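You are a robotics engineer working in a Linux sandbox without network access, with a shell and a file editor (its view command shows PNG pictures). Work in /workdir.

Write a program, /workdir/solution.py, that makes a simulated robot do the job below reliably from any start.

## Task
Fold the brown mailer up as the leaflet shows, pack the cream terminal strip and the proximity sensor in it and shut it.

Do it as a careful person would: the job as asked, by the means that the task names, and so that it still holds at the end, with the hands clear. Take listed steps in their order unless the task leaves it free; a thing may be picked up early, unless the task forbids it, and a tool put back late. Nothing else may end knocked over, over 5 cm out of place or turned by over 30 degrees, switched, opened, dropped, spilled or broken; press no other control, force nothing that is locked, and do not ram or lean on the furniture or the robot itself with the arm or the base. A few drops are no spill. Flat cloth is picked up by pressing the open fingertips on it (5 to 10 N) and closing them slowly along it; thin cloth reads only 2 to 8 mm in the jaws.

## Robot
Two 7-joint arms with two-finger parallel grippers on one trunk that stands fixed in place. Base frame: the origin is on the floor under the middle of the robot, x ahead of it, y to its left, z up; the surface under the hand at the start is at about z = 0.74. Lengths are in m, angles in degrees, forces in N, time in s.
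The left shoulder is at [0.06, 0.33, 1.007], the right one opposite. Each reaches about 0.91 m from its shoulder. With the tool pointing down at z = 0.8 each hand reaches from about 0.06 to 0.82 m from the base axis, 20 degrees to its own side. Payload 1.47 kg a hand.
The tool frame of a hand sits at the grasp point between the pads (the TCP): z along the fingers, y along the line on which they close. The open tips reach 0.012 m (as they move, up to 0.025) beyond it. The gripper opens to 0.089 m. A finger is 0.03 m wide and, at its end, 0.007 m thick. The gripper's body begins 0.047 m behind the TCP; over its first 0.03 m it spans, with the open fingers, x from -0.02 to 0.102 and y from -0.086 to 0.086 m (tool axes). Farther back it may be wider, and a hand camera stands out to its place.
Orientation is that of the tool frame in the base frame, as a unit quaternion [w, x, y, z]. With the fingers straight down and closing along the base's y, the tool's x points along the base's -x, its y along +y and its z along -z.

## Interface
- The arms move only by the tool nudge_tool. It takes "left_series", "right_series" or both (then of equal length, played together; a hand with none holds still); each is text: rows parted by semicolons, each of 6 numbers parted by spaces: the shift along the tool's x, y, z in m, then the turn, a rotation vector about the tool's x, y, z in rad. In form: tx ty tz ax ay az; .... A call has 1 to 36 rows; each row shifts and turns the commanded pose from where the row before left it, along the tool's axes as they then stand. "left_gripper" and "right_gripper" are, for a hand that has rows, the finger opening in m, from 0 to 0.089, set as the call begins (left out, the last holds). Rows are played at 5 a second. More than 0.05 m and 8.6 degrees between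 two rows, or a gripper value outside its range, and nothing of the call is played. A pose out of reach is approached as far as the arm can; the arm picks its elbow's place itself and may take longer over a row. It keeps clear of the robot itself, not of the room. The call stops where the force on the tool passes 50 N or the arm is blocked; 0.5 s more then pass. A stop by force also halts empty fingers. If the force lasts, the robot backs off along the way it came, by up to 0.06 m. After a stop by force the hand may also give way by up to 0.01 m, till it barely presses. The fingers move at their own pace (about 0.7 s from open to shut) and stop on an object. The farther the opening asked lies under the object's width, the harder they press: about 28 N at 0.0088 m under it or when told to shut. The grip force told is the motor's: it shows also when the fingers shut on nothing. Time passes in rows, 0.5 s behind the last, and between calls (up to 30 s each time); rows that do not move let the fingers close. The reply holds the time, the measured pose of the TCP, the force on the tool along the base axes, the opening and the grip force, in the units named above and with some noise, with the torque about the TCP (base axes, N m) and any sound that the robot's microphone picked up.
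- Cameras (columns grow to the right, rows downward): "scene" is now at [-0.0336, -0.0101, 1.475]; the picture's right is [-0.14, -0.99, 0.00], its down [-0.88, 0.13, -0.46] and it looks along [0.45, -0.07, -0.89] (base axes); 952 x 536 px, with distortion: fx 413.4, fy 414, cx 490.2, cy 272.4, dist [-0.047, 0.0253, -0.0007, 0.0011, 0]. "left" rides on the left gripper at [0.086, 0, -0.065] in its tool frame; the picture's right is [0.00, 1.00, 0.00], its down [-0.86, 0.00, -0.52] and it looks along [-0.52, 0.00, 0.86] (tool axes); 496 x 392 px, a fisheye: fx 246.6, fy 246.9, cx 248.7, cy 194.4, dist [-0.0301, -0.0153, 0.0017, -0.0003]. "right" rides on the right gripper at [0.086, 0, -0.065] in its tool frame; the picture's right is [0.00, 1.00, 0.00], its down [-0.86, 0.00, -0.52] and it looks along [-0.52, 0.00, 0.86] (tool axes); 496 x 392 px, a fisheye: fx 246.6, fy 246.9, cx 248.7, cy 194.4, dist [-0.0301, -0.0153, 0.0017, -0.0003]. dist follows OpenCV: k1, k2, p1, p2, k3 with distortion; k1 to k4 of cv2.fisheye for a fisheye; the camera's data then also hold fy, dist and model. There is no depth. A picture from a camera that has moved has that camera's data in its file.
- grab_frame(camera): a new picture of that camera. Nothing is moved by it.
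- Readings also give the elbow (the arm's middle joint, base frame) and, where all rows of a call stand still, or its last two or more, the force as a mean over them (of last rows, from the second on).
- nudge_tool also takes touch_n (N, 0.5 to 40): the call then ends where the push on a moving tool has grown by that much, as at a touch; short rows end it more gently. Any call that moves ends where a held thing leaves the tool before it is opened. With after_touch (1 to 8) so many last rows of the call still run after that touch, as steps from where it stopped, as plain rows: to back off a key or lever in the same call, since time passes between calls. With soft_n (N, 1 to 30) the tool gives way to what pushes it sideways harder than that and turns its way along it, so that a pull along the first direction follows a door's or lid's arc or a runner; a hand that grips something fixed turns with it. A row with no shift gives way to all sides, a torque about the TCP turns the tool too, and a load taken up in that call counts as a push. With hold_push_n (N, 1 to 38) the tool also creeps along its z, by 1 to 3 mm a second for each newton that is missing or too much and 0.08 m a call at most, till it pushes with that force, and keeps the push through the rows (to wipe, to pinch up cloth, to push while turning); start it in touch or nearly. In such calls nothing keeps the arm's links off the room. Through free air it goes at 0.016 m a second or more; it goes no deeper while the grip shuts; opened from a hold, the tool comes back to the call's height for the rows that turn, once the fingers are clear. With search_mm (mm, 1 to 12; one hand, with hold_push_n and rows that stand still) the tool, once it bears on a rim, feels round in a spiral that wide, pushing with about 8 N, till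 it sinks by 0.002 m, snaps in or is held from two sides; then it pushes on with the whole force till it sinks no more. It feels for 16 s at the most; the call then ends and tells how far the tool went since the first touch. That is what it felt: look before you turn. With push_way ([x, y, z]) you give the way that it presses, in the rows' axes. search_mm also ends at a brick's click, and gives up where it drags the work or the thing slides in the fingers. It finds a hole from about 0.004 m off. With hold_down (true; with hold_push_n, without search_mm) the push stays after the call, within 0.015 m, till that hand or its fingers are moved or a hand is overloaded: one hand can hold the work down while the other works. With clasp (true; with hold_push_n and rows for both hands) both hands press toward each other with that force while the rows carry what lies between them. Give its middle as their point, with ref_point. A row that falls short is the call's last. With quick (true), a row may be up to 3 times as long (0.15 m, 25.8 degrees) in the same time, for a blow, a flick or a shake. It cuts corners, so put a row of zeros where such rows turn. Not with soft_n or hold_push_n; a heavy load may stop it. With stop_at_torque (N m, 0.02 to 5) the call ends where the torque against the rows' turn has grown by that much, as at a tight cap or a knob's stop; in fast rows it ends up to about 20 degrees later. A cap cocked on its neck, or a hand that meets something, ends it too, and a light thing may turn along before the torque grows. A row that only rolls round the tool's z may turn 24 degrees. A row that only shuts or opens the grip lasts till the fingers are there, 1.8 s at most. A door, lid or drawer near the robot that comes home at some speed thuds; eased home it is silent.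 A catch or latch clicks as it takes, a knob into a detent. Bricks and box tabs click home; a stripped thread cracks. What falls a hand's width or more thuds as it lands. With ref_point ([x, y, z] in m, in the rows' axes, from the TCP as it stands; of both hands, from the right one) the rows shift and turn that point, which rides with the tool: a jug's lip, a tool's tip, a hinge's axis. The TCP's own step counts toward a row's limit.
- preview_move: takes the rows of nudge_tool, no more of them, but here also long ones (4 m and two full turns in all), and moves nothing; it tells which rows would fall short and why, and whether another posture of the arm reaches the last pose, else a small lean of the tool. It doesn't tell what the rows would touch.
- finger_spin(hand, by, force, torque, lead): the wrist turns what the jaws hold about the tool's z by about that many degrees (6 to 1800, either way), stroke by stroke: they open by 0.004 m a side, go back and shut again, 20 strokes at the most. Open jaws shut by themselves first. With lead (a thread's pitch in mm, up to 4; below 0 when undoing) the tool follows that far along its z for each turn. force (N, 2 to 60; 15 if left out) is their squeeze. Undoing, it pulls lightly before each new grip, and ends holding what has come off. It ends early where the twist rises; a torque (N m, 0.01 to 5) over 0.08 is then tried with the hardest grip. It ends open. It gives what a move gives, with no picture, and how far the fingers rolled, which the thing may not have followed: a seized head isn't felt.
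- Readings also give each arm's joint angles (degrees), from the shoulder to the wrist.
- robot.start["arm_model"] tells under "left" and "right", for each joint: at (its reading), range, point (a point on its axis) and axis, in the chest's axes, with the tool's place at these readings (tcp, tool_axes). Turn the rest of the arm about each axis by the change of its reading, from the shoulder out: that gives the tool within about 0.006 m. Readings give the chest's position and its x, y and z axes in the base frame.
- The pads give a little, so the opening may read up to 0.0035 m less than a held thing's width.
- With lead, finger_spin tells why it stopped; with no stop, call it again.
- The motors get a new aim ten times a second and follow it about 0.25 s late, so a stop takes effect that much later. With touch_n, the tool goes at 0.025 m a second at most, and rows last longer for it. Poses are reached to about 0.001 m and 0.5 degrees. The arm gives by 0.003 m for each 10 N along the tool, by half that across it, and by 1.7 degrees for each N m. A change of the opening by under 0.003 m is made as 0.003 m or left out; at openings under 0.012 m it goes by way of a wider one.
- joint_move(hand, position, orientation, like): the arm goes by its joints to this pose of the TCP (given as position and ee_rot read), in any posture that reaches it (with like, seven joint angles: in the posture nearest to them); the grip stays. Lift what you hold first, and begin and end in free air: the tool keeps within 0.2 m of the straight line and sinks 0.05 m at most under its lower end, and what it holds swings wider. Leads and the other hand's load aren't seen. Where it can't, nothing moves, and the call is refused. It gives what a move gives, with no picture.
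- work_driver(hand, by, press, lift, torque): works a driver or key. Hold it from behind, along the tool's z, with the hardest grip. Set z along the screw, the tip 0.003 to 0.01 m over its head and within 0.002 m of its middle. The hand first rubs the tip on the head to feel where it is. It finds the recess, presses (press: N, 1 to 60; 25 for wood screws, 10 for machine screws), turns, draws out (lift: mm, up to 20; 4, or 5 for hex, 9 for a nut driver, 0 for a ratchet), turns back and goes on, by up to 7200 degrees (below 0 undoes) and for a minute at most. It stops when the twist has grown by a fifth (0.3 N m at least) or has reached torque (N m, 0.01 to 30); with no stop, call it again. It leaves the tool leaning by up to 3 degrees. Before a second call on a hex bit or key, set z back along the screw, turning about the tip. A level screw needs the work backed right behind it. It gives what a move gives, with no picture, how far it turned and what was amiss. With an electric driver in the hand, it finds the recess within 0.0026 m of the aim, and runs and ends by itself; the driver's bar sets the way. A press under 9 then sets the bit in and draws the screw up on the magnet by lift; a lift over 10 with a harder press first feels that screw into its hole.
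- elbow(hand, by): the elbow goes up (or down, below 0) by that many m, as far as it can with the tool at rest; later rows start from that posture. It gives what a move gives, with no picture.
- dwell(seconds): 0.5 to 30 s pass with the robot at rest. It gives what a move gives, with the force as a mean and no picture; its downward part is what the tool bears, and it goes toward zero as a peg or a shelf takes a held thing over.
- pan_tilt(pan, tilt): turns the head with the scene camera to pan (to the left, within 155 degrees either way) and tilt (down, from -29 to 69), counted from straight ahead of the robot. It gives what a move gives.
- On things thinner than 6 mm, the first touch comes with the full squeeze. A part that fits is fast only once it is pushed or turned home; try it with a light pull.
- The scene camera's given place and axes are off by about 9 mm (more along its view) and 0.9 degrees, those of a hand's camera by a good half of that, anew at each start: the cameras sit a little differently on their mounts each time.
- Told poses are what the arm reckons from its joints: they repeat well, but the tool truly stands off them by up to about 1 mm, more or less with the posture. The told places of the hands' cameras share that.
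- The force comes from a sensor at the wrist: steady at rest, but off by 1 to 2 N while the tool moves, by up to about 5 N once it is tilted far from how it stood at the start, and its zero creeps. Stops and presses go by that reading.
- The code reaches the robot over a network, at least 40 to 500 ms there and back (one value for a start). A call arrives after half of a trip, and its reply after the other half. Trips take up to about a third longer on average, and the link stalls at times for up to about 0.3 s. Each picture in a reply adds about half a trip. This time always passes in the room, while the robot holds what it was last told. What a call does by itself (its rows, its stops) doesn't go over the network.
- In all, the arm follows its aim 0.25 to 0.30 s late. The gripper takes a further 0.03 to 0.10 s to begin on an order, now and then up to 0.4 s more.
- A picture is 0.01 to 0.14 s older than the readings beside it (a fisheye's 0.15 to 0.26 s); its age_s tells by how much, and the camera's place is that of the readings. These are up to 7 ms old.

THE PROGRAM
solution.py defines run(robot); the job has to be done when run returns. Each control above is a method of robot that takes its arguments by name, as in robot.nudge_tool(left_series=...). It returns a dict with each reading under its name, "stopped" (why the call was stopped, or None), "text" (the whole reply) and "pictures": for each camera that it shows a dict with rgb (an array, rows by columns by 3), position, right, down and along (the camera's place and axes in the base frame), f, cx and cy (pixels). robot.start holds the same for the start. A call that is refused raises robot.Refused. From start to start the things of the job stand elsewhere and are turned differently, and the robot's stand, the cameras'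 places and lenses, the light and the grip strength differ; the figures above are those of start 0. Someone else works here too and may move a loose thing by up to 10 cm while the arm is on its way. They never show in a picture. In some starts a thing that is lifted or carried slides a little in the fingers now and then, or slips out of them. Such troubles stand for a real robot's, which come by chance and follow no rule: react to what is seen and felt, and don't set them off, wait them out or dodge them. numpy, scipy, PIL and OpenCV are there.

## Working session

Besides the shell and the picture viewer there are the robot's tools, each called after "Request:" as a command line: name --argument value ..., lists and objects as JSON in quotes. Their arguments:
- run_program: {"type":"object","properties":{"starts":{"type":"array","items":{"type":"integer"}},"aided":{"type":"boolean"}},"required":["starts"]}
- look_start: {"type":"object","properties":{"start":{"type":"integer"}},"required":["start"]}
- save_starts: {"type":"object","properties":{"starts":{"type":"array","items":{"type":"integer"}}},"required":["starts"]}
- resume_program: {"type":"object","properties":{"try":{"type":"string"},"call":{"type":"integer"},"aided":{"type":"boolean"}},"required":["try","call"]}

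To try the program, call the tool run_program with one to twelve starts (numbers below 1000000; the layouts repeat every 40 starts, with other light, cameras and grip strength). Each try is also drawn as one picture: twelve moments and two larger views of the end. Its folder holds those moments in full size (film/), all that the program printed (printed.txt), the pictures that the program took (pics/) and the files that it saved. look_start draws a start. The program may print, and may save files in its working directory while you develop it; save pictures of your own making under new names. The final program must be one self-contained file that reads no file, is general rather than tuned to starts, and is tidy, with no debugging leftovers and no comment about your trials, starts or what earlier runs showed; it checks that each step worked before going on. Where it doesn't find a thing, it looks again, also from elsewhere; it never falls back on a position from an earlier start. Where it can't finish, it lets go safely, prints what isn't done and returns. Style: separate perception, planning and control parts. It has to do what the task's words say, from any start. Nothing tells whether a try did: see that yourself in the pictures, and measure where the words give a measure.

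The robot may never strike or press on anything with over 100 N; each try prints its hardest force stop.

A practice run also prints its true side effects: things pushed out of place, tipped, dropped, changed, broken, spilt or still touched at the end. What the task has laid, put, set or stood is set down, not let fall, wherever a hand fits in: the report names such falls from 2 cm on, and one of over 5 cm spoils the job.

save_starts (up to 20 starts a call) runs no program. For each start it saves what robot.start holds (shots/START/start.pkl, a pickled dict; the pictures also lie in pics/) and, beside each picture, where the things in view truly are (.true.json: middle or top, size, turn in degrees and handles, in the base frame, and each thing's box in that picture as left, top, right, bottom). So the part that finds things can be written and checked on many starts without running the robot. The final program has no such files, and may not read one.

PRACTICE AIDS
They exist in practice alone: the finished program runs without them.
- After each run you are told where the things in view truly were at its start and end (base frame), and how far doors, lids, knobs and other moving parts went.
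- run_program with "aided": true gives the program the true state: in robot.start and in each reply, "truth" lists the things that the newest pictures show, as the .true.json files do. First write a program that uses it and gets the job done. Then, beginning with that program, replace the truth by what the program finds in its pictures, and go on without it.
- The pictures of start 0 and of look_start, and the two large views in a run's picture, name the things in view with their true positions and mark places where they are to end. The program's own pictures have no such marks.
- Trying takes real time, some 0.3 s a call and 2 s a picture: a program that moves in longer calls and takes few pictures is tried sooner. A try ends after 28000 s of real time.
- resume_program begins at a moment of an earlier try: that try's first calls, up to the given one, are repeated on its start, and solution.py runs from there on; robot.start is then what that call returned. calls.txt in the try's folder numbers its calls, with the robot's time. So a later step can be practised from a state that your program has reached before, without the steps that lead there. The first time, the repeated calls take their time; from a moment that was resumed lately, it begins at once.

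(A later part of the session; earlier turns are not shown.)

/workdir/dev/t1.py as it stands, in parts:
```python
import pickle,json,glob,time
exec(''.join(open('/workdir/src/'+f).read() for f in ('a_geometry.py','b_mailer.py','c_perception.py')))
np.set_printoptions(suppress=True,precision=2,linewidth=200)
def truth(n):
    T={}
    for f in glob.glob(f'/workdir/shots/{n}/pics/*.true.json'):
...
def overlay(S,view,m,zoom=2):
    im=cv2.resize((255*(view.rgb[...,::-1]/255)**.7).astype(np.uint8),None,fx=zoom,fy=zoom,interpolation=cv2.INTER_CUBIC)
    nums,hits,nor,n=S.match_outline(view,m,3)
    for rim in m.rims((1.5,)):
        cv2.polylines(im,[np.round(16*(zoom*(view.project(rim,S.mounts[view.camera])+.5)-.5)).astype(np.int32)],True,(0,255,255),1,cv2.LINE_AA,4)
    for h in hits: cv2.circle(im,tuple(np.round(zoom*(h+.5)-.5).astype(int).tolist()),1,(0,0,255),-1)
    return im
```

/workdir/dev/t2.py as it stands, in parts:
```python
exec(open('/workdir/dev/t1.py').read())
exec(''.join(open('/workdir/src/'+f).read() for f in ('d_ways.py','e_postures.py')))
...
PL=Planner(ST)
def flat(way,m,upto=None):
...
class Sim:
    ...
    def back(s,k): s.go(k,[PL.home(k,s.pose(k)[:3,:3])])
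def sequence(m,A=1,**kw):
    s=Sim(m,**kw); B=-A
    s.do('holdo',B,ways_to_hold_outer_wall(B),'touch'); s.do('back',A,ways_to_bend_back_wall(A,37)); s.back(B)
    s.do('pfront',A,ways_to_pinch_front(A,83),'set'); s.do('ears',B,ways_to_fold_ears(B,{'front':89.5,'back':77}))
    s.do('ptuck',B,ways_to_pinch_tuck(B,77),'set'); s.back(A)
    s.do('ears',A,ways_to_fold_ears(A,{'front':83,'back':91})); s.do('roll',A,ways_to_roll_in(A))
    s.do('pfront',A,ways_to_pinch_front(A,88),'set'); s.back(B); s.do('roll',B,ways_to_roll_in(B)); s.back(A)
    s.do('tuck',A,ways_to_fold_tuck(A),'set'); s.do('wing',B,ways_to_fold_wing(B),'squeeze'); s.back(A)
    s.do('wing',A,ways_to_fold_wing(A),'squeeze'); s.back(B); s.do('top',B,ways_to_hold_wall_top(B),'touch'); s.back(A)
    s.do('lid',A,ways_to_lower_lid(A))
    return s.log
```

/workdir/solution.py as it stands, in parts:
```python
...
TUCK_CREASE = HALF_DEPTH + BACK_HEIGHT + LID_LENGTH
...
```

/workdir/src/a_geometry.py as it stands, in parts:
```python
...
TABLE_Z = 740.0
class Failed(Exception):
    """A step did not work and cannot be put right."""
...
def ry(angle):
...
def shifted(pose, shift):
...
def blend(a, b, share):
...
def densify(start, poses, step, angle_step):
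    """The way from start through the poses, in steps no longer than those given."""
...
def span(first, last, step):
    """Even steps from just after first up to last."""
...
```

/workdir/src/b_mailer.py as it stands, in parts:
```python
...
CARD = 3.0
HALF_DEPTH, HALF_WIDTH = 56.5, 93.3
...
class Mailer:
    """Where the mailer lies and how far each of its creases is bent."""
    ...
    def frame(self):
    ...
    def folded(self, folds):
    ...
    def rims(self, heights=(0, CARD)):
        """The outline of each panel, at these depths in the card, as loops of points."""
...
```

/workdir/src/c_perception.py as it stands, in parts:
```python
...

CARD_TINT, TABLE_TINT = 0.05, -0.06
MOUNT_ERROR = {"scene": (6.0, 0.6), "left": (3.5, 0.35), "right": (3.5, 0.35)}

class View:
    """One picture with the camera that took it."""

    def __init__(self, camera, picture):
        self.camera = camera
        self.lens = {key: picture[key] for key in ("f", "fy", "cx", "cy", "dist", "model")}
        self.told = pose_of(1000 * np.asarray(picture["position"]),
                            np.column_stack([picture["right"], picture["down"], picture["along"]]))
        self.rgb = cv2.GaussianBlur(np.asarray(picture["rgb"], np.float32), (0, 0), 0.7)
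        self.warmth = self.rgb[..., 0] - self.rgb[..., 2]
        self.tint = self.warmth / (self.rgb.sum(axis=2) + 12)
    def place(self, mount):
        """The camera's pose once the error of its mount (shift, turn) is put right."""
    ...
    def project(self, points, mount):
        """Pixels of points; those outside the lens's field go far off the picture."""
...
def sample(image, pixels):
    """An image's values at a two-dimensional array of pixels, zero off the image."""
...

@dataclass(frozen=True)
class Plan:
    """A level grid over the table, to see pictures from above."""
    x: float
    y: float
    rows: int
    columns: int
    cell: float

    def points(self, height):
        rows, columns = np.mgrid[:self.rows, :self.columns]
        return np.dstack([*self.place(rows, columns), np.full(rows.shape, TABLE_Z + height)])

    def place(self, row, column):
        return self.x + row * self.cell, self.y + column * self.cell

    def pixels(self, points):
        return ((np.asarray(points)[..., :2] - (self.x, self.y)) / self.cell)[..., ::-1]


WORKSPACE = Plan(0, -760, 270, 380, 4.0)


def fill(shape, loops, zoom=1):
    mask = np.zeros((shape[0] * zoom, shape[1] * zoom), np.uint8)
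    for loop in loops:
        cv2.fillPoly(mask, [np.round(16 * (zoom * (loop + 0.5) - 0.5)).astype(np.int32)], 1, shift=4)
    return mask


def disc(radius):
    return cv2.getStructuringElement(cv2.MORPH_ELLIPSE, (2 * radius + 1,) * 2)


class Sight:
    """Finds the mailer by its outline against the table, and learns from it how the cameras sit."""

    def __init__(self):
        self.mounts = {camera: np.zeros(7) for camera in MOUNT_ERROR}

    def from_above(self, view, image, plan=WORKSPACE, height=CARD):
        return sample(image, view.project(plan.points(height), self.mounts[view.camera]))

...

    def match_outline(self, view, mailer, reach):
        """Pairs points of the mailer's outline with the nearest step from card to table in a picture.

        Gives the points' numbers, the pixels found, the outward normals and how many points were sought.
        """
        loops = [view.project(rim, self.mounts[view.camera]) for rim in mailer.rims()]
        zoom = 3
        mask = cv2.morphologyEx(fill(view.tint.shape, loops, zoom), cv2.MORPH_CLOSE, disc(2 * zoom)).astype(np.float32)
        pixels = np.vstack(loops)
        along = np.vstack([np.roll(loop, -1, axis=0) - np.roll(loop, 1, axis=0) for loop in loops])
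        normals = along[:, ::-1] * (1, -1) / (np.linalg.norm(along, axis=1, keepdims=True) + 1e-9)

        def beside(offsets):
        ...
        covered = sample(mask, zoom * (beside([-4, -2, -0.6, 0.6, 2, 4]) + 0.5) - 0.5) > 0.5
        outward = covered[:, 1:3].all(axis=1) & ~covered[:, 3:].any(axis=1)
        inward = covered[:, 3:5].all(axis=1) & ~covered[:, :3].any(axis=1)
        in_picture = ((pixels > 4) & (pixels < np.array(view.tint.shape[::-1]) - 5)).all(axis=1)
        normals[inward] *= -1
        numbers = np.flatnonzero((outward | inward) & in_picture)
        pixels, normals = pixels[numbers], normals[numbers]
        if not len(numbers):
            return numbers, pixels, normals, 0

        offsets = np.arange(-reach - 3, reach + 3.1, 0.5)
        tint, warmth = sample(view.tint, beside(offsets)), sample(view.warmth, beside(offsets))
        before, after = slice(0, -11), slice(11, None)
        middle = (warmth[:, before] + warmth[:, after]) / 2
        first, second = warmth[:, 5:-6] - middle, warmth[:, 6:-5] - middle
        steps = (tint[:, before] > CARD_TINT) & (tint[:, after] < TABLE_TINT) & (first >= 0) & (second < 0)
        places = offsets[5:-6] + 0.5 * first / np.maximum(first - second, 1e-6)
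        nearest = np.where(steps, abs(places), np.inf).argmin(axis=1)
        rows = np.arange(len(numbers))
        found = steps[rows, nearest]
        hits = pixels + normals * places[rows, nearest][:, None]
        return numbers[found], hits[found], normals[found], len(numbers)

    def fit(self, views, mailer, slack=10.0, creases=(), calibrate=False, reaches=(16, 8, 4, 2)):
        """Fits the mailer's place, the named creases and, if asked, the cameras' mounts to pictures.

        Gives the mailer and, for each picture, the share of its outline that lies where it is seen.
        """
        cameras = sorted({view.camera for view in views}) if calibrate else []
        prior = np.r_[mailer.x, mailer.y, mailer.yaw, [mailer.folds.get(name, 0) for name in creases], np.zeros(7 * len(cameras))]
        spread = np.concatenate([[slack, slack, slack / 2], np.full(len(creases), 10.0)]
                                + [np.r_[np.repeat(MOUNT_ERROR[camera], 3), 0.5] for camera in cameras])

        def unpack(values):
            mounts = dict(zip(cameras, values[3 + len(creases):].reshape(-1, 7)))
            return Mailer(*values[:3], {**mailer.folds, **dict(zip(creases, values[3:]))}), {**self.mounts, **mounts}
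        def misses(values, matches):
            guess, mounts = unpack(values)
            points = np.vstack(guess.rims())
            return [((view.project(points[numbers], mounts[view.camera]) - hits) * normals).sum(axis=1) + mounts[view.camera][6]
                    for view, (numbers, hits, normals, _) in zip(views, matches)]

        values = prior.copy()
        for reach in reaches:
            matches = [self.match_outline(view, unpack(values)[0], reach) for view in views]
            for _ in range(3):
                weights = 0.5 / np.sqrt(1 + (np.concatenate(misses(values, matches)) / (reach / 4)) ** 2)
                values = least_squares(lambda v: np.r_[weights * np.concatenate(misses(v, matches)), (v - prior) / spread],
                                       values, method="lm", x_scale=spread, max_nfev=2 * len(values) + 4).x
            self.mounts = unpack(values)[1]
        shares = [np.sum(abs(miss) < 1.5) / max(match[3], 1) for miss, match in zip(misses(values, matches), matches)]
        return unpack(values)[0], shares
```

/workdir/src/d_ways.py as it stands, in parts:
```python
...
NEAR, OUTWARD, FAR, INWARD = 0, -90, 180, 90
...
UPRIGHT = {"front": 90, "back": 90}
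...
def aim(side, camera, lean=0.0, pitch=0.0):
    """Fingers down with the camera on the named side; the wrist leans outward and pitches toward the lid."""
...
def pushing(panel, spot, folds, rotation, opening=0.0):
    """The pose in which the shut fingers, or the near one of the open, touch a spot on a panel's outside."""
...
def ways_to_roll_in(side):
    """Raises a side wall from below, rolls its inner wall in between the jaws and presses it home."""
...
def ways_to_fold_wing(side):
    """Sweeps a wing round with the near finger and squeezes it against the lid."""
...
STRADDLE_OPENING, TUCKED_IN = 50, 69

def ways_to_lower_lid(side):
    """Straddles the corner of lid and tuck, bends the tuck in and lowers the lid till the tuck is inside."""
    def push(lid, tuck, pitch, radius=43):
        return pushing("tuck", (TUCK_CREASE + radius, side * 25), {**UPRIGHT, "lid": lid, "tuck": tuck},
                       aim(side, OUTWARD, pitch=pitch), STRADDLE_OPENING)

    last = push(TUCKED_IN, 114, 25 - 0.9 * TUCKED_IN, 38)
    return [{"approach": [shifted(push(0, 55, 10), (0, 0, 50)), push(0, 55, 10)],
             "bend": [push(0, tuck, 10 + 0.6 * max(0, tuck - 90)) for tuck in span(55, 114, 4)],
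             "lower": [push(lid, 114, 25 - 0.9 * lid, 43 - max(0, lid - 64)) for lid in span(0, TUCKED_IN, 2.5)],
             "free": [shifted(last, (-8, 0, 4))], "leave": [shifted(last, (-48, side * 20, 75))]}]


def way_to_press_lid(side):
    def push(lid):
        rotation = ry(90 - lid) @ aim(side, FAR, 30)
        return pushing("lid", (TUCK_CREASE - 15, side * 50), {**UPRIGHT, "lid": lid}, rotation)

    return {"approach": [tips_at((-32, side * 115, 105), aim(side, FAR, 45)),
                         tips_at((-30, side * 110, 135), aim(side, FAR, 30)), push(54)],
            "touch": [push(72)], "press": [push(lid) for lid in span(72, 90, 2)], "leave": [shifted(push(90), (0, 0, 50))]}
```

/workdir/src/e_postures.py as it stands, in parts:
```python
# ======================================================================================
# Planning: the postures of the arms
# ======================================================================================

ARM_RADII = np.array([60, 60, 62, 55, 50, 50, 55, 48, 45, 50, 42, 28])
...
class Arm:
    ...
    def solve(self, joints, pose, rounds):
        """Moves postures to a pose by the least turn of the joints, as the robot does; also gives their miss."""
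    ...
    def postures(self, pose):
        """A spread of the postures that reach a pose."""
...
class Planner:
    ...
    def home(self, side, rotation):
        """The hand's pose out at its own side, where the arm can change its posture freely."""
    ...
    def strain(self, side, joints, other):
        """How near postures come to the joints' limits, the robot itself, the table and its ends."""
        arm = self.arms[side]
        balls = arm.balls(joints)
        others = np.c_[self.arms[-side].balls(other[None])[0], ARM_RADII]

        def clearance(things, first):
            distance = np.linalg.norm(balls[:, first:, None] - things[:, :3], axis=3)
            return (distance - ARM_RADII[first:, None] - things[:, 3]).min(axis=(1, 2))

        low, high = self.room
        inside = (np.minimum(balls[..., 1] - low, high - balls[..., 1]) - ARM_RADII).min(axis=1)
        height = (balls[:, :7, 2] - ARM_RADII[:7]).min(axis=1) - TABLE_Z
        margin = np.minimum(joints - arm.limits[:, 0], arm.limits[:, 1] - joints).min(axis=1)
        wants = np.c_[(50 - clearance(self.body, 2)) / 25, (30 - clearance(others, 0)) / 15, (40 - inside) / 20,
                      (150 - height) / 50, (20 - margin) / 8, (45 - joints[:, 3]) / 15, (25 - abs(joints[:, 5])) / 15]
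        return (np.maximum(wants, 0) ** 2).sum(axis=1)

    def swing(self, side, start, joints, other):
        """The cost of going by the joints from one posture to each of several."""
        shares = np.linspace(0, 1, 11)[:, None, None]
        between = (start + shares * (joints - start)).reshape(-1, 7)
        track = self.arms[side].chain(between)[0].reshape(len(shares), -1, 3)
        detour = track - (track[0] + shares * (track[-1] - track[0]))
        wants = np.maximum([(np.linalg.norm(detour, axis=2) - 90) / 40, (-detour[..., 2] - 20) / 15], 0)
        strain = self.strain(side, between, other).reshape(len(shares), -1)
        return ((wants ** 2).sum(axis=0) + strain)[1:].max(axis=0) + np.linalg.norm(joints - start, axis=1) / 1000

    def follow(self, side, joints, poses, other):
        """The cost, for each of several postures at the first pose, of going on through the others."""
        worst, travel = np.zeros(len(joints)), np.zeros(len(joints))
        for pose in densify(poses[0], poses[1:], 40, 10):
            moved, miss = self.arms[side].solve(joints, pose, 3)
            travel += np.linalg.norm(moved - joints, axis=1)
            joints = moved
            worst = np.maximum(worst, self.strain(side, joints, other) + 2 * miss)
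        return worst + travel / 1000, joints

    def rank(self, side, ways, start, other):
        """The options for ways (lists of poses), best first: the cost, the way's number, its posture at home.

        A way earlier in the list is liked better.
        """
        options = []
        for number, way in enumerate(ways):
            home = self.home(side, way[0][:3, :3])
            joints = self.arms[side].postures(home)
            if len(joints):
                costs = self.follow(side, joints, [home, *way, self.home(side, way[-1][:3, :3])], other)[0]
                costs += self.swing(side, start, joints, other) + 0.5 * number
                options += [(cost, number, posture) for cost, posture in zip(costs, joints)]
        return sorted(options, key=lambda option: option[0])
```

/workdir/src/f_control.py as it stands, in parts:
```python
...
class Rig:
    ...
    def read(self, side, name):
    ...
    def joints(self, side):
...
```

```bash
cd /workdir; cat > /tmp/a.py <<'EOF'
exec(open('/workdir/dev/t2.py').read())
m=Mailer(520,0,0); s=Sim(m,verbose=True); B=-1
q=np.array([20.,-31,-37,141,45,61,-25]); w=flat(ways_to_roll_in(B)[1],m); home=PL.home(B,w[0][:3,:3])
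q=PL.arms[B].solve(q[None],home,10)[0]
for p in densify(home,[*w,PL.home(B,w[-1][:3,:3])],40,10)[::1]:
    q,miss=PL.arms[B].solve(q,p,3); print(q[0].round().astype(int),end=' ')
s.q[B]=q[0];print()
w=flat(ways_to_fold_wing(B)[0],m); home=PL.home(B,w[0][:3,:3]); J=PL.arms[B].postures(home)
c=PL.follow(B,J,[home,*w,home],s.q[1])[0]; sw=PL.swing(B,s.q[B],J,s.q[1])
for q,a,b in sorted(zip(J.tolist(),c,sw),key=lambda v:v[1]+v[2])[:5]: print(np.round(q),a.round(1),b.round(1))
EOF
python3 /tmp/a.py | cut -c1-2500
```

```text
[ 23 -28 -39 143  48  58 -31] [ 26 -23 -42 145  53  56 -38] [ 29 -17 -46 145  59  55 -45] [ 33  -9 -49 145  67  56 -53] [ 35   1 -51 144  75  60 -61] [ 35  11 -51 142  83  66 -68] [ 33  18 -50 141  88  69 -72] [ 31  24 -47 140  92  72 -76] [ 34  22 -46 141  95  69 -76] [ 38  21 -43 142  99  66 -75] [ 39  19 -44 143  99  64 -74] [ 43  13 -44 144  97  59 -70] [ 46   9 -43 144  97  52 -67] [ 50   5 -42 144  96  45 -64] [ 47  11 -43 144  98  50 -69] [ 52   8 -41 143  98  41 -65] [ 56   6 -39 142  97  33 -60] [ 61   7 -35 139  92  22 -51] [ 65  11 -33 137  86  15 -42] [ 68  15 -32 136  76  11 -30] [ 68  19 -31 135  77  10 -31] [ 71  20 -33 135  69   9 -23] [ 75  21 -37 136  62   9 -15] [ 79  23 -41 136  56   9  -9] [ 83  25 -45 136  51  11  -4] [ 87  28 -49 135  47  12   0] [ 91  31 -54 135  43  15   4] [ 92  30 -54 135  43  15   4] [ 92  30 -54 135  43  15   4] [100  27 -64 136  37  19   8] [108  26 -74 136  32  23  11] [105  26 -72 135  33  23  10] [ 99  27 -65 135  36  20   8] [106  26 -73 135  32  24  11] [113  24 -81 134  28  27  13] [125  22 -96 138  25  29  11] [ 136   23 -111  141   25   32    7] [ 142   26 -122  142   27   36    1] [ 144   30 -130  143   28   40   -5] [ 145   33 -137  144   28   44  -10] [ 145   34 -143  143   27   48  -15] [ 144   35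 -148  142   26   51  -19] [ 142   36 -153  139   24   55  -23] [ 141   35 -157  137   22   58  -27] 
[  97.  -65.  -92.  109. -165.  -65.   85.] 26.9 24.8
[  97.  -67.  -89.  109. -169.  -65.   88.] 26.7 27.1
[  97.  -73.  -85.  109. -175.  -64.   95.] 31.2 31.3
[  33.  -13.  -59.  134.   56.   97. -129.] 0.3 98.8
[  37.  -15.  -63.  134.   55.   95. -128.] 2.7 99.0
```

```bash
cd /workdir; python3 - <<'EOF'
s=open('src/e_postures.py').read()
s=s.replace('''(150 - height) / 50, (20 - margin) / 8, (45 - joints[:, 3]) / 15, (25 - abs(joints[:, 5])) / 15]
''','''(150 - height) / 50, (20 - margin) / 8, (abs(joints[:, 2]) - 100) / 20,
                      (45 - joints[:, 3]) / 15, (35 - joints[:, 5]) / 10]
        self.dbg = np.maximum(getattr(self, 'dbg', 0), wants.max(axis=0))
''').replace('travel / 1000','travel / 600')
open('src/e_postures.py','w').write(s)
s=open('src/d_ways.py').read()
a=s.index('def ways_to_lower_lid'); b=s.index('def way_to_press_lid')
s=s[:a]+'''def ways_to_lower_lid(side):
    """Straddles the corner of lid and tuck, bends the tuck in and lowers the lid till the tuck is inside."""
    def way(lean):
        def push(lid, tuck, pitch, radius=43):
            rotation = ry(pitch) @ aim(side, OUTWARD, lean)
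            return pushing("tuck", (TUCK_CREASE + radius, side * 25), {**UPRIGHT, "lid": lid, "tuck": tuck},
                           rotation, STRADDLE_OPENING)

        last = push(TUCKED_IN, 114, 25 - 0.9 * TUCKED_IN, 38)
        return {"approach": [shifted(push(0, 55, 10), (0, 0, 50)), push(0, 55, 10)],
                "bend": [push(0, tuck, 10 + 0.6 * max(0, tuck - 90)) for tuck in span(55, 114, 4)],
                "lower": [push(lid, 114, 25 - 0.9 * lid, 43 - max(0, lid - 64)) for lid in span(0, TUCKED_IN, 2.5)],
                "free": [shifted(last, (-8, 0, 4))], "leave": [shifted(last, (-48, side * 20, 75))]}

    return [way(0), way(15)]


'''+s[b:]
open('src/d_ways.py','w').write(s)
EOF
cat > /tmp/a.py <<'EOF'
exec(open('/workdir/dev/t2.py').read())
def brk(name,k,ways,m):
    s=Sim(m)
    for w in ways:
        f=flat(w,m); c,n,q=PL.rank(k,[f],s.q[k],s.q[-k])[0]; PL.dbg=-9*np.ones(8)
        PL.follow(k,q[None],[PL.home(k,f[0][:3,:3])]+f,s.q[-k]); print(name,m.x,m.y,'%.1f'%c,q.round(),PL.dbg.round(1))
print('body other room height margin j3 j4 j6')
for m in (Mailer(480,0,0),Mailer(520,0,0),Mailer(520,-100,0),Mailer(430,100,0)):
    brk('roll',1,ways_to_roll_in(1),m); brk('lid',1,ways_to_lower_lid(1),m)
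EOF
python3 /tmp/a.py
```

```text
body other room height margin j3 j4 j6
roll 480 0 6.1 [  73.  -89.  -64.  137.  -31.   66. -144.] [-4.5 -9.  -9.   0.9  0.6  0.4 -5.5  0.2]
roll 480 0 3.5 [ 71. -92. -65. 142. -40.  58.  41.] [-3.2 -9.  -9.   1.3  0.   0.8 -6.   0.7]
lid 480 0 9.3 [-70. -32.  46. 119.  18.  93.  60.] [ 2.2 -9.  -9.  -0.9 -1.5  1.2 -1.4  2.3]
lid 480 0 16.8 [-93. -43.  55. 116.  37. 109.  46.] [ 4.  -9.  -9.  -1.  -0.9  0.1 -2.3 -1.4]
roll 520 0 4.5 [-107.  -48.   57.  130.   76.  127.  129.] [ 1.4 -9.  -9.  -0.9  1.2  0.4 -5.  -3.4]
roll 520 0 2.5 [-90. -40.  48. 137.  77. 108. -46.] [ 0.1 -9.  -9.  -0.8 -2.   0.8 -5.7  0.6]
lid 520 0 8.2 [-70. -32.  46. 119.  18.  93.  60.] [ 1.6 -9.  -9.  -0.9 -2.1  1.5 -0.1  2.5]
lid 520 0 12.6 [-93. -43.  55. 116.  37. 109.  46.] [ 3.4 -9.  -9.  -1.1 -1.6  0.4 -1.4 -1.1]
roll 520 -100 4.2 [  83.  -88.  -64.  143.  -39.   55. -132.] [-4.5 -9.  -6.1  1.1  1.1  0.6 -4.2  1.3]
roll 520 -100 3.2 [-65. -43.  42. 143.  83.  94. -36.] [ 0.5 -9.  -9.  -0.8 -1.7  1.2 -4.9  1. ]
lid 520 -100 73.1 [-68. -41.  52. 119.  27.  99.  65.] [-0.1 -9.  -9.  -1.3  1.3  2.7  2.5  2.2]
lid 520 -100 8.3 [-69. -38.  49. 119.  37. 103.  65.] [ 2.4 -9.  -9.  -0.9 -2.9  1.2  0.1  1.4]
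roll 430 100 2.0 [-85. -11.  42. 122.  52. 102. 134.] [ 0.6 -9.  -9.  -0.9  0.8 -0.2 -5.4 -0.9]
roll 430 100 2.0 [ 63. -88. -67. 131. -29.  67.  25.] [-2.  -9.  -9.   0.9  0.2  0.6 -6.1  0.1]
lid 430 100 8.5 [-86. -25.  51. 115.  13.  90.  50.] [ 2.4 -9.  -9.  -0.9  0.9  0.4 -3.4  1.4]
lid 430 100 5.7 [-92. -21.  54. 111.  22. 100.  49.] [ 2.2 -9.  -9.  -1.2  1.7  0.2 -3.8  0.2]
```

```bash
cd /workdir; python3 - <<'EOF'
s=open('src/e_postures.py').read()
s=s.replace('''(150 - height) / 50, (20 - margin) / 8, (abs(joints[:, 2]) - 100) / 20,
                      (45 - joints[:, 3]) / 15, (35 - joints[:, 5]) / 10]
        self.dbg = np.maximum(getattr(self, 'dbg', 0), wants.max(axis=0))
''','''(150 - height) / 50, (20 - margin) / 8, (45 - joints[:, 3]) / 15, (25 - joints[:, 5]) / 15]
''').replace('''                costs = self.follow(side, joints, [home, *way, self.home(side, way[-1][:3, :3])], other)[0]
                costs += self.swing(side, start, joints, other) + 0.5 * number
''','''                costs, ends = self.follow(side, joints, [home, *way, self.home(side, way[-1][:3, :3])], other)
                costs += self.swing(side, start, joints, other) + self.swing(side, ends, joints, other) / 2 + number / 2
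''').replace('"""The cost of going by the joints from one posture to each of several."""','"""The cost of going by the joints from start to each of several postures."""')
open('src/e_postures.py','w').write(s)
s=open('dev/t2.py').read()
s=s.replace('''def sequence(m,A=1,**kw):
    s=Sim(m,**kw); B=-A''','''def sequence(m,A=None,**kw):
    A=A or (1 if m.y>=0 else -1); s=Sim(m,**kw); B=-A''')
open('dev/t2.py','w').write(s)
EOF
cat > /tmp/a.py <<'EOF'
exec(open('/workdir/dev/t2.py').read())
import sys
from multiprocessing import Pool
def f(a):
    L=sequence(Mailer(*a[:3]),*a[3:])
    return '%s '%(a,)+' '.join('%s%+d%s:%.1f'%(n[:4],k,'' if not k2 else '/%d'%k2,c) for n,k,k2,c in L if c>1.5)
with Pool(2) as p:
    for r in p.map(f,[(x,*b) for x in (420,450,480,510,530) for b in ((0,0),(-60,0),(-60,0,1),(-120,0),(-170,0))]): print(r)
EOF
OMP_NUM_THREADS=1 python3 /tmp/a.py
```

```text
(420, 0, 0) roll+1/1:1.9 roll-1/1:1.9 lid+1:3.7
(420, -60, 0) roll-1/1:1.7 roll+1/1:2.6 lid-1:3.4
(420, -60, 0, 1) roll+1/1:2.7 roll-1/1:1.6 lid+1/1:7.4
(420, -120, 0) roll+1:3.3 lid-1:5.7
(420, -170, 0) roll+1/1:4.4 lid-1:7.0
(450, 0, 0) roll+1/1:2.7 roll-1/1:2.9 lid+1:3.4
(450, -60, 0) roll-1/1:1.7 roll+1/1:2.5 lid-1/1:3.7
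(450, -60, 0, 1) roll+1/1:2.6 roll-1/1:1.6 lid+1/1:6.6
(450, -120, 0) roll-1/1:1.6 roll+1/1:2.8 lid-1:3.5
(450, -170, 0) roll+1/1:4.0 lid-1:5.0
(480, 0, 0) roll+1/1:2.5 roll-1/1:2.3 lid+1:2.9
(480, -60, 0) roll-1/1:2.1 roll+1:2.0 lid-1:3.0
(480, -60, 0, 1) back+1/2:2.0 roll+1/1:3.9 roll-1/1:2.1 lid+1/1:4.6
(480, -120, 0) roll-1/1:1.5 roll+1/1:2.6 lid-1:2.9
(480, -170, 0) ptuc+1:35.3 roll+1:4.6 wing+1:1.7 lid-1:2.2
(510, 0, 0) back+1/2:2.0 roll+1/1:1.9 roll-1/1:5.1 lid+1:2.7
(510, -60, 0) back-1/2:2.0 roll-1:4.1 roll+1:2.3 lid-1/1:2.6
(510, -60, 0, 1) back+1/2:2.1 roll+1/1:4.4 roll-1/1:5.4 lid+1/1:4.8
(510, -120, 0) back-1/2:2.0 ptuc+1:40.2 roll-1/1:1.8 roll+1:3.2 lid-1:2.7
(510, -170, 0) back-1/2:1.9 ptuc+1:584.3 roll+1/1:4.3 wing+1:2.9 lid-1:1.7
(530, 0, 0) back+1/2:2.1 roll+1/1:1.9 roll-1/1:4.5 lid+1:3.1
(530, -60, 0) back-1/2:2.0 ptuc+1:29.9 roll-1:3.6 roll+1:1.9 lid-1/1:2.0
(530, -60, 0, 1) back+1/2:2.6 roll+1/1:3.6 roll-1/1:4.0 lid+1/1:4.4
(530, -120, 0) back-1/2:2.0 ptuc+1:81.1 roll-1/1:2.5 roll+1:4.1 lid-1/1:2.1
(530, -170, 0) back-1/2:2.0 ptuc+1:133.3 roll+1/1:4.6 wing+1:2.6 lid-1/1:1.7
```

```bash
cd /workdir; python3 - <<'EOF'
s=open('src/c_perception.py').read()
s=s.replace('CARD_TINT, TABLE_TINT = 0.05, -0.06\n','CARD_TINT, TABLE_TINT = 0.18, 0.065\n')
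s=s.replace('''    """One picture with the camera that took it."""
''','''    """One picture with the camera that took it. Its tint is zero for the blue table and grows toward brown."""
''')
a=s.index('class Sight:'); b=s.index('    def match_outline')
s=s[:a]+'''@dataclass(frozen=True)
class Table:
    """The table's near edge, its two ends, and points on the low and the tall things that lie on it."""
    edge: float
    ends: tuple
    low: np.ndarray
    tall: np.ndarray


class Sight:
    """Finds things against the table, and learns from the mailer's outline how the cameras sit."""

    def __init__(self):
        self.mounts = {camera: np.zeros(7) for camera in MOUNT_ERROR}
        self.casts = {}

    def view(self, camera, picture):
        """A camera's first picture has to show some of the table: it tells that camera's colour cast."""
        view = View(camera, picture)
        if camera not in self.casts:
            light = view.rgb.sum(axis=2)
            self.casts[camera] = np.percentile(cv2.blur(view.tint, (5, 5))[light > 0.6 * np.median(light)], 3)
        view.tint -= self.casts[camera]
        return view

    def from_above(self, view, image, plan=WORKSPACE, height=CARD):
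        return sample(image, view.project(plan.points(height), self.mounts[view.camera]))

    def shadow(self, view, mailer, plan):
        """The part of the table that the mailer hides from a camera."""
        eye = view.place(self.mounts[view.camera])[:3, 3]
        loops = [eye + (rim - eye) * (eye[2] - TABLE_Z) / np.maximum(eye[2] - rim[:, 2:], 20) for rim in mailer.rims((0,))]
        return fill((plan.rows, plan.columns), [plan.pixels(loop) for loop in loops])

    def search(self, view, mailer, turns):
        """The mailer's rough place anywhere on the table, folded as given and turned by one of these angles."""
        half, cell = 110, WORKSPACE.cell
        evidence = self.from_above(view, (view.tint > CARD_TINT).astype(np.float32) - (view.tint < TABLE_TINT))
        evidence = cv2.copyMakeBorder(evidence, half, half, half, half, cv2.BORDER_CONSTANT)
        patch = Plan(mailer.x - half * cell, mailer.y - half * cell, 2 * half + 1, 2 * half + 1, cell)
        found = []
        for yaw in mailer.yaw + np.asarray(turns):
            inside = self.shadow(view, replace(mailer, yaw=yaw), patch)
            template = (2.0 * inside - cv2.dilate(inside, disc(5))).astype(np.float32)
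            _, score, _, (column, row) = cv2.minMaxLoc(cv2.matchTemplate(evidence, template, cv2.TM_CCORR))
            found.append((score / abs(template).sum(), *WORKSPACE.place(row, column), yaw))
        return Mailer(*max(found)[1:], mailer.folds)

    def agreement(self, view, mailer):
        """Of what is seen along the mailer's outline, the share that is card inside and table outside."""
        inside = fill(view.tint.shape, [view.project(rim, self.mounts[view.camera]) for rim in mailer.rims()])
        inside = cv2.morphologyEx(inside, cv2.MORPH_CLOSE, disc(2))
        inner = cv2.erode(inside, disc(2)) > cv2.erode(inside, disc(5))
        outer = cv2.dilate(inside, disc(5)) > cv2.dilate(inside, disc(2))
        card, table = view.tint > CARD_TINT, view.tint < TABLE_TINT
        right, wrong = card[inner].sum() + table[outer].sum(), table[inner].sum() + card[outer].sum()
        return right / max(right + wrong, 0.3 * (inner.sum() + outer.sum()), 1)

    def bare_table(self, view):
        """Two masks over the workspace: where the bare table is seen, and the table's whole top."""
        bare = (self.from_above(view, (view.tint < TABLE_TINT).astype(np.float32), height=0) > 0.5).astype(np.uint8)
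        _, labels, stats, _ = cv2.connectedComponentsWithStats(cv2.morphologyEx(bare, cv2.MORPH_OPEN, disc(3)))
        areas = stats[1:, cv2.CC_STAT_AREA]
        if not len(areas):
            raise Failed("the table is not in sight")
        large = np.isin(labels, 1 + np.flatnonzero(areas > areas.max() / 8))
        return bare, fill(bare.shape, [cv2.convexHull(cv2.findNonZero(large.astype(np.uint8)))[:, 0]])

    def survey_table(self, view, mailer):
        bare, top = self.bare_table(view)
        things = (cv2.erode(top, disc(3)) > bare) & ~cv2.dilate(self.shadow(view, mailer, WORKSPACE), disc(2)).astype(bool)
        things = cv2.morphologyEx(things.astype(np.uint8), cv2.MORPH_OPEN, np.ones((2, 2)))
        _, labels, stats, _ = cv2.connectedComponentsWithStats(things)
        tall = stats[labels, cv2.CC_STAT_AREA] * WORKSPACE.cell ** 2 > 5000
        x, y = WORKSPACE.place(*np.nonzero(top))
        return Table(x[abs(y - mailer.y) < 150].min(), (y.min(), y.max()),
                     *(np.column_stack(WORKSPACE.place(*np.nonzero(things & kind))) for kind in (~tall, tall)))

'''+s[b:]
s=s.replace('''        """Fits the mailer's place, the named creases and, if asked, the cameras' mounts to pictures.

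        Gives the mailer and, for each picture, the share of its outline that lies where it is seen.
        """''','''        """Fits the mailer's place, the named creases and, if asked, the cameras' mounts to pictures."""''')
s=s.replace('''        shares = [np.sum(abs(miss) < 1.5) / max(match[3], 1) for miss, match in zip(misses(values, matches), matches)]
        return unpack(values)[0], shares
''','''        return unpack(values)[0]
''')
s=s.replace('''        Gives the points' numbers, the pixels found, the outward normals and how many points were sought.
''','''        Gives the points' numbers, the pixels found and the outward normals there.
''').replace('return numbers, pixels, normals, 0','return numbers, pixels, normals').replace('normals[found], len(numbers)','normals[found]').replace('(numbers, hits, normals, _)','(numbers, hits, normals)')
open('src/c_perception.py','w').write(s)

s=open('src/e_postures.py').read()
s=s.replace('''# Planning: the postures of the arms
# ======================================================================================
''','''# Planning: where to work, and the postures of the arms
# ======================================================================================

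def choose_work_place(table, mailer):
    """A place for the mailer in easy reach, with room for its flaps, for the hands and for the drag there."""
    def area_within(points, frame, boxes):
        x, y = abs((points - frame[:2, 3]) @ frame[:2, :2]).T
        return np.any([(x < depth) & (y < width) for depth, width in boxes], axis=0).sum() * WORKSPACE.cell ** 2

    def cost(place):
        drag = [blend(mailer.frame, place.frame, share) for share in (0.25, 0.5, 0.75)]
        swept = sum(area_within(table.low, frame, [(64, 232), (100, 146)]) for frame in drag)
        crowded = area_within(table.low, place.frame, [(75, 245), (135, 190)]) + area_within(table.tall, place.frame, [(215, 170), (110, 330)])
        cramped = area_within(table.tall, place.frame, [(245, 200), (110, 470)])
        awkward = ((place.x - 475) / 35) ** 2 + (place.y / 90) ** 2 + (place.yaw / 6) ** 2
        return awkward + swept / 200 + crowded / 100 + cramped / 3000

    first = max(420, table.edge + HALF_DEPTH + 5)
    return min((Mailer(x, y, yaw) for x in first + np.arange(0, 110, 12) for y in range(-180, 181, 15) for yaw in (-6, 0, 6)), key=cost)

''')
open('src/e_postures.py','w').write(s)
s=open('dev/t1.py').read().replace('nums,hits,nor,n=','nums,hits,nor=')
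open('dev/t1.py','w').write(s)
EOF
cat > /tmp/a.py <<'EOF'
exec(open('/workdir/dev/t2.py').read())
tiles=[]
for n in range(40):
    st=pickle.load(open(f'shots/{n}/start.pkl','rb')); S=Sight(); v=S.view('scene',st['pictures']['scene']); t=time.time()
    m=S.search(v,Mailer(450,0,0),range(-75,76,3)); m=S.fit([v],m); t1=time.time(); tb=S.survey_table(v,m); w=choose_work_place(tb,m)
    T=truth(n)['brown mailer']
    print(n,'%.0f %.0f %.0f'%(m.x-1000*T['centre'][0],m.y-1000*T['centre'][1],m.yaw-T['yaw']-90),'ag %.2f'%S.agreement(v,m),'edge %.0f ends %.0f %.0f'%(tb.edge,*tb.ends),'-> %.0f %.0f %.0f'%(w.x,w.y,w.yaw),'t %.1f %.1f'%(t1-t,time.time()-t1))
    im=(255*(S.from_above(v,v.rgb)[...,::-1]/255)**.6).astype(np.uint8).copy()
    for P,c in ((tb.low,(0,0,255)),(tb.tall,(255,0,255))):
        q=WORKSPACE.pixels(P).round().astype(int); im[q[:,1],q[:,0]]=im[q[:,1],q[:,0]]//2+np.array(c)//2
    for rim in w.folded({'front':90,'back':37}).rims((0,)): cv2.polylines(im,[WORKSPACE.pixels(rim).round().astype(np.int32)],True,(0,255,255))
    tiles.append(im[20:250][::-1,::-1])
cv2.imwrite('v/a.png',np.vstack([np.hstack(tiles[i:i+5]) for i in range(0,20,5)]))
cv2.imwrite('v/b.png',np.vstack([np.hstack(tiles[i:i+5]) for i in range(20,40,5)]))
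EOF
python3 /tmp/a.py
```

```text
0 4 9 -0 ag 1.00 edge 164 ends -680 756 -> 432 30 0 t 0.5 0.5
1 7 4 0 ag 1.00 edge 172 ends -760 756 -> 432 -60 6 t 0.5 0.5
2 5 -2 -0 ag 1.00 edge 140 ends -760 756 -> 444 15 6 t 0.5 0.5
3 6 -3 0 ag 1.00 edge 156 ends -760 756 -> 444 0 6 t 0.4 0.6
4 16 30 0 ag 1.00 edge 308 ends -716 756 -> 528 -90 0 t 0.5 0.4
5 -8 -4 -1 ag 1.00 edge 176 ends -760 756 -> 420 -60 6 t 0.5 0.5
6 18 18 -0 ag 0.87 edge 180 ends -760 756 -> 420 30 0 t 0.6 0.5
7 -10 7 -0 ag 1.00 edge 156 ends -760 756 -> 468 -90 0 t 0.5 0.6
8 10 13 1 ag 0.95 edge 140 ends -760 756 -> 420 -45 0 t 0.5 0.6
9 -6 -4 0 ag 1.00 edge 124 ends -760 756 -> 420 -135 6 t 0.5 0.5
10 3 6 -0 ag 1.00 edge 272 ends -760 756 -> 468 15 0 t 0.5 0.6
11 -3 15 0 ag 1.00 edge 156 ends -672 756 -> 420 75 0 t 0.6 0.5
12 9 18 1 ag 1.00 edge 212 ends -760 756 -> 504 0 6 t 0.5 0.6
13 4 -4 1 ag 1.00 edge 140 ends -760 756 -> 468 -75 0 t 0.5 0.5
14 9 3 -1 ag 1.00 edge 212 ends -760 756 -> 468 30 0 t 0.5 0.5
15 -7 -1 -0 ag 1.00 edge 124 ends -684 756 -> 420 60 0 t 0.5 0.6
16 8 -14 -0 ag 1.00 edge 316 ends -664 756 -> 528 -150 0 t 0.5 0.5
17 19 30 1 ag 0.99 edge 184 ends -760 756 -> 420 -60 -6 t 0.5 0.6
18 -3 5 0 ag 1.00 edge 252 ends -728 756 -> 528 -60 -6 t 0.5 0.4
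19 1 7 -1 ag 1.00 edge 208 ends -760 756 -> 456 -15 6 t 0.5 0.6
20 -4 -2 1 ag 1.00 edge 124 ends -760 756 -> 420 -45 6 t 0.5 0.5
21 -17 1 -0 ag 1.00 edge 192 ends -760 756 -> 444 -75 0 t 0.5 0.5
22 18 -5 -0 ag 0.91 edge 196 ends -760 756 -> 480 75 6 t 0.5 0.6
23 -6 11 -1 ag 1.00 edge 152 ends -676 756 -> 444 120 6 t 0.5 0.5
24 4 15 1 ag 1.00 edge 276 ends -760 756 -> 456 0 0 t 0.5 0.6
25 4 6 0 ag 0.99 edge 196 ends -748 756 -> 528 15 0 t 0.5 0.5
26 5 4 1 ag 1.00 edge 172 ends -728 756 -> 480 45 6 t 0.5 0.6
27 -0 -2 0 ag 1.00 edge 160 ends -760 756 -> 432 -15 6 t 0.5 0.6
28 16 -15 -0 ag 1.00 edge 180 ends -760 756 -> 432 0 0 t 0.5 0.6
29 -6 1 -0 ag 1.00 edge 284 ends -732 756 -> 528 -105 -6 t 0.5 0.5
30 7 -6 -1 ag 0.99 edge 280 ends -760 756 -> 444 -75 0 t 0.5 0.5
31 0 -12 0 ag 1.00 edge 312 ends -760 756 -> 528 -180 0 t 0.5 0.5
32 -4 0 -1 ag 1.00 edge 156 ends -760 756 -> 432 -75 0 t 0.5 0.6
33 -6 12 -0 ag 1.00 edge 204 ends -760 756 -> 492 -60 0 t 0.5 0.6
34 -3 -11 -1 ag 1.00 edge 144 ends -752 756 -> 432 15 6 t 0.5 0.5
35 5 10 0 ag 1.00 edge 144 ends -716 704 -> 444 75 6 t 0.5 0.6
36 -8 -10 -0 ag 1.00 edge 216 ends -760 756 -> 444 -45 0 t 0.5 0.5
37 22 1 -1 ag 1.00 edge 220 ends -744 756 -> 456 75 0 t 0.5 0.5
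38 -25 -14 1 ag 1.00 edge 248 ends -760 756 -> 456 -60 -6 t 0.5 0.6
39 5 -19 -1 ag 0.84 edge 276 ends -760 756 -> 480 15 0 t 0.5 0.6
```

View /workdir/v/a.png

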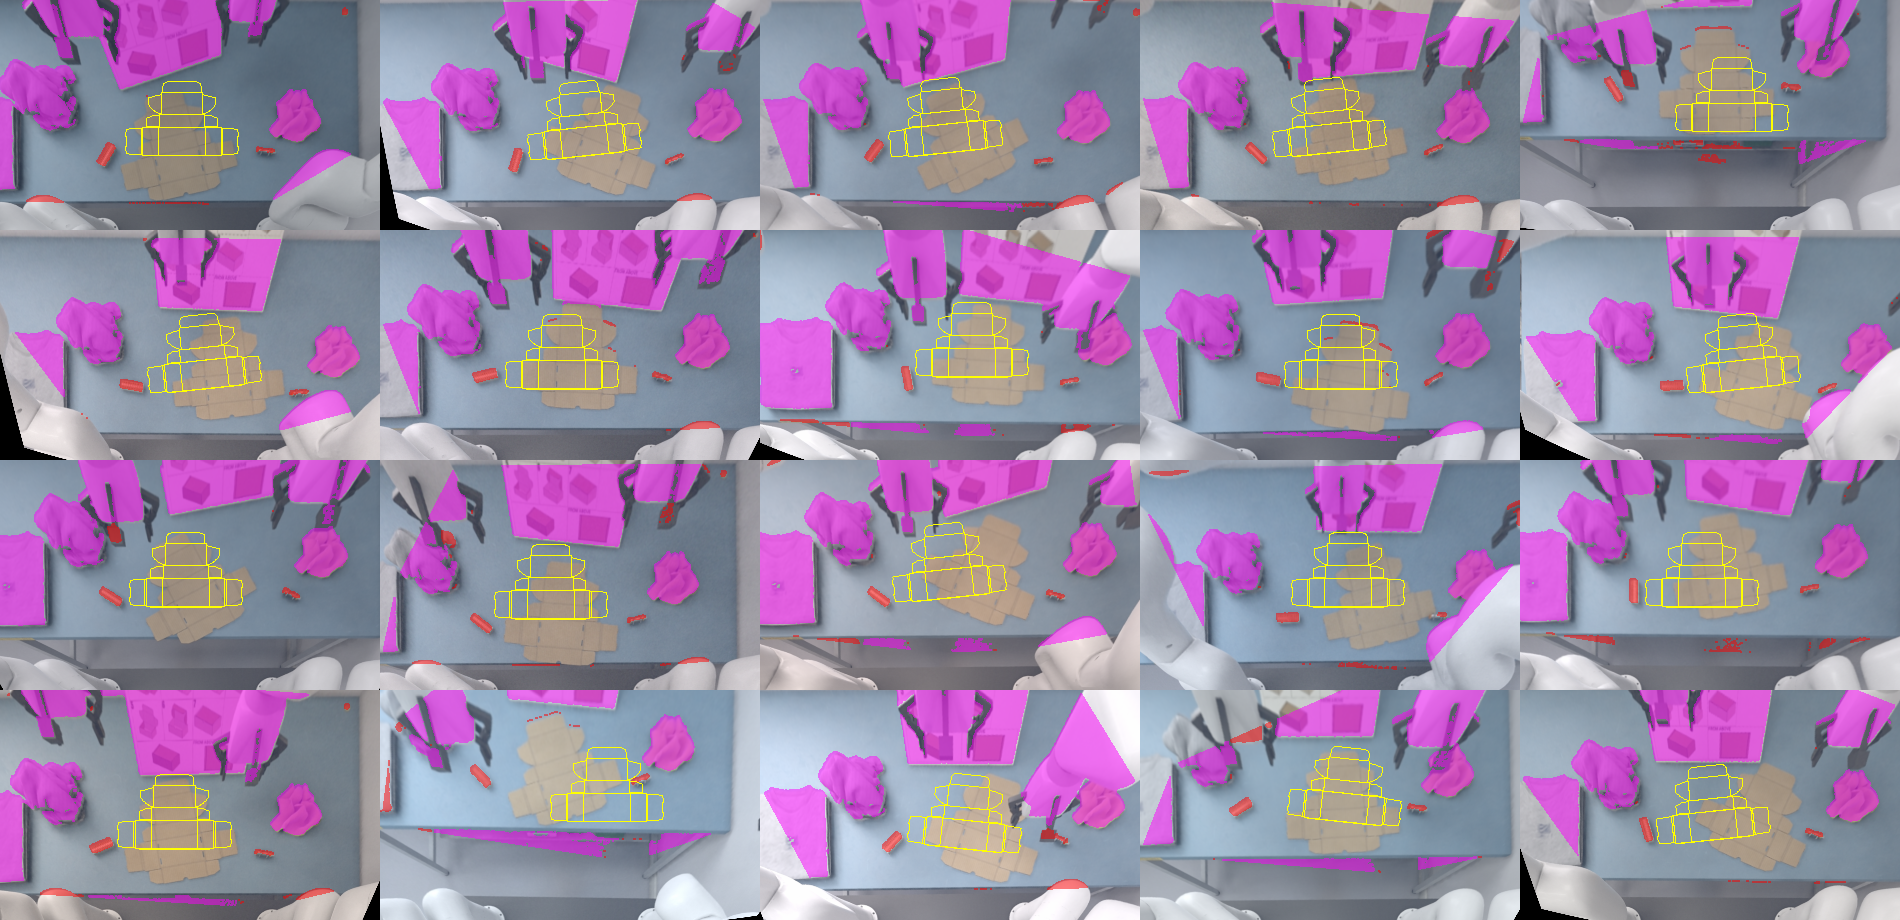

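```bash
cd /workdir; python3 - <<'EOF'
s=open('src/c_perception.py').read()
s=s.replace('''        bare = (self.from_above(view, (view.tint < TABLE_TINT).astype(np.float32), height=0) > 0.5).astype(np.uint8)
        _, labels, stats, _ = cv2.connectedComponentsWithStats(cv2.morphologyEx(bare, cv2.MORPH_OPEN, disc(3)))
        areas = stats[1:, cv2.CC_STAT_AREA]
        if not len(areas):
            raise Failed("the table is not in sight")
        large = np.isin(labels, 1 + np.flatnonzero(areas > areas.max() / 8))
        return bare, fill(bare.shape, [cv2.convexHull(cv2.findNonZero(large.astype(np.uint8)))[:, 0]])
''','''        light = self.from_above(view, view.rgb[..., 2], height=0)
        bare = (self.from_above(view, view.tint, height=0) < TABLE_TINT) & (light > 0)
        lit = (bare & (light > 0.7 * np.median(light[bare]))).astype(np.uint8)
        _, labels, stats, _ = cv2.connectedComponentsWithStats(cv2.morphologyEx(lit, cv2.MORPH_OPEN, disc(6)))
        areas = stats[1:, cv2.CC_STAT_AREA]
        if not len(areas):
            raise Failed("the table is not in sight")
        large = np.isin(labels, 1 + np.flatnonzero(areas > areas.max() / 8))
        return bare, fill(bare.shape, [cv2.convexHull(cv2.findNonZero(large.astype(np.uint8)))[:, 0]])
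''').replace('cv2.dilate(self.shadow(view, mailer, WORKSPACE), disc(2))','cv2.dilate(self.shadow(view, mailer, WORKSPACE), disc(3))')
open('src/c_perception.py','w').write(s)
EOF
sed -i "s/print(n,'%.0f %.0f %.0f'%(m.x.*/print(n,'edge %.0f ends %.0f'%(tb.edge,tb.ends[0]),'-> %.0f %.0f %.0f'%(w.x,w.y,w.yaw),end=' | ')/" /tmp/a.py; python3 /tmp/a.py
```

```text
0 edge 188 ends -676 -> 432 30 0 | 1 edge 192 ends -760 -> 432 -60 6 | 2 edge 188 ends -760 -> 432 15 6 | 3 edge 192 ends -760 -> 444 0 6 | 4 edge 432 ends -716 -> 494 0 0 | 5 edge 184 ends -760 -> 420 -60 6 | 6 edge 200 ends -760 -> 444 30 6 | 7 edge 224 ends -760 -> 456 -90 6 | 8 edge 192 ends -760 -> 444 -45 0 | 9 edge 188 ends -760 -> 420 -150 0 | 10 edge 280 ends -760 -> 468 15 0 | 11 edge 180 ends -672 -> 420 30 -6 | 12 edge 292 ends -760 -> 468 -15 0 | 13 edge 196 ends -760 -> 468 -75 0 | 14 edge 284 ends -760 -> 468 30 0 | 15 edge 184 ends -680 -> 420 60 0 | 16 edge 428 ends -664 -> 490 0 0 | 17 edge 208 ends -760 -> 420 -60 -6 | 18 edge 320 ends -728 -> 468 0 0 | 19 edge 232 ends -760 -> 456 -15 6 | 20 edge 188 ends -760 -> 420 -45 6 | 21 edge 212 ends -760 -> 444 -75 0 | 22 edge 248 ends -760 -> 444 30 0 | 23 edge 180 ends -676 -> 444 120 6 | 24 edge 280 ends -760 -> 456 0 0 | 25 edge 284 ends -748 -> 456 15 0 | 26 edge 236 ends -728 -> 456 60 6 | 27 edge 188 ends -760 -> 432 -15 6 | 28 edge 200 ends -760 -> 432 0 0 | 29 edge 420 ends -732 -> 482 0 0 | 30 edge 292 ends -760 -> 444 -75 0 | 31 edge 420 ends -760 -> 482 0 0 | 32 edge 180 ends -760 -> 432 -75 0 | 33 edge 280 ends -760 -> 456 -60 0 | 34 edge 180 ends -752 -> 432 15 6 | 35 edge 196 ends -716 -> 432 75 6 | 36 edge 220 ends -760 -> 456 -30 6 | 37 edge 252 ends -744 -> 456 60 0 | 38 edge 248 ends -760 -> 444 -30 0 | 39 edge 284 ends -760 -> 468 0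 0 | 
```

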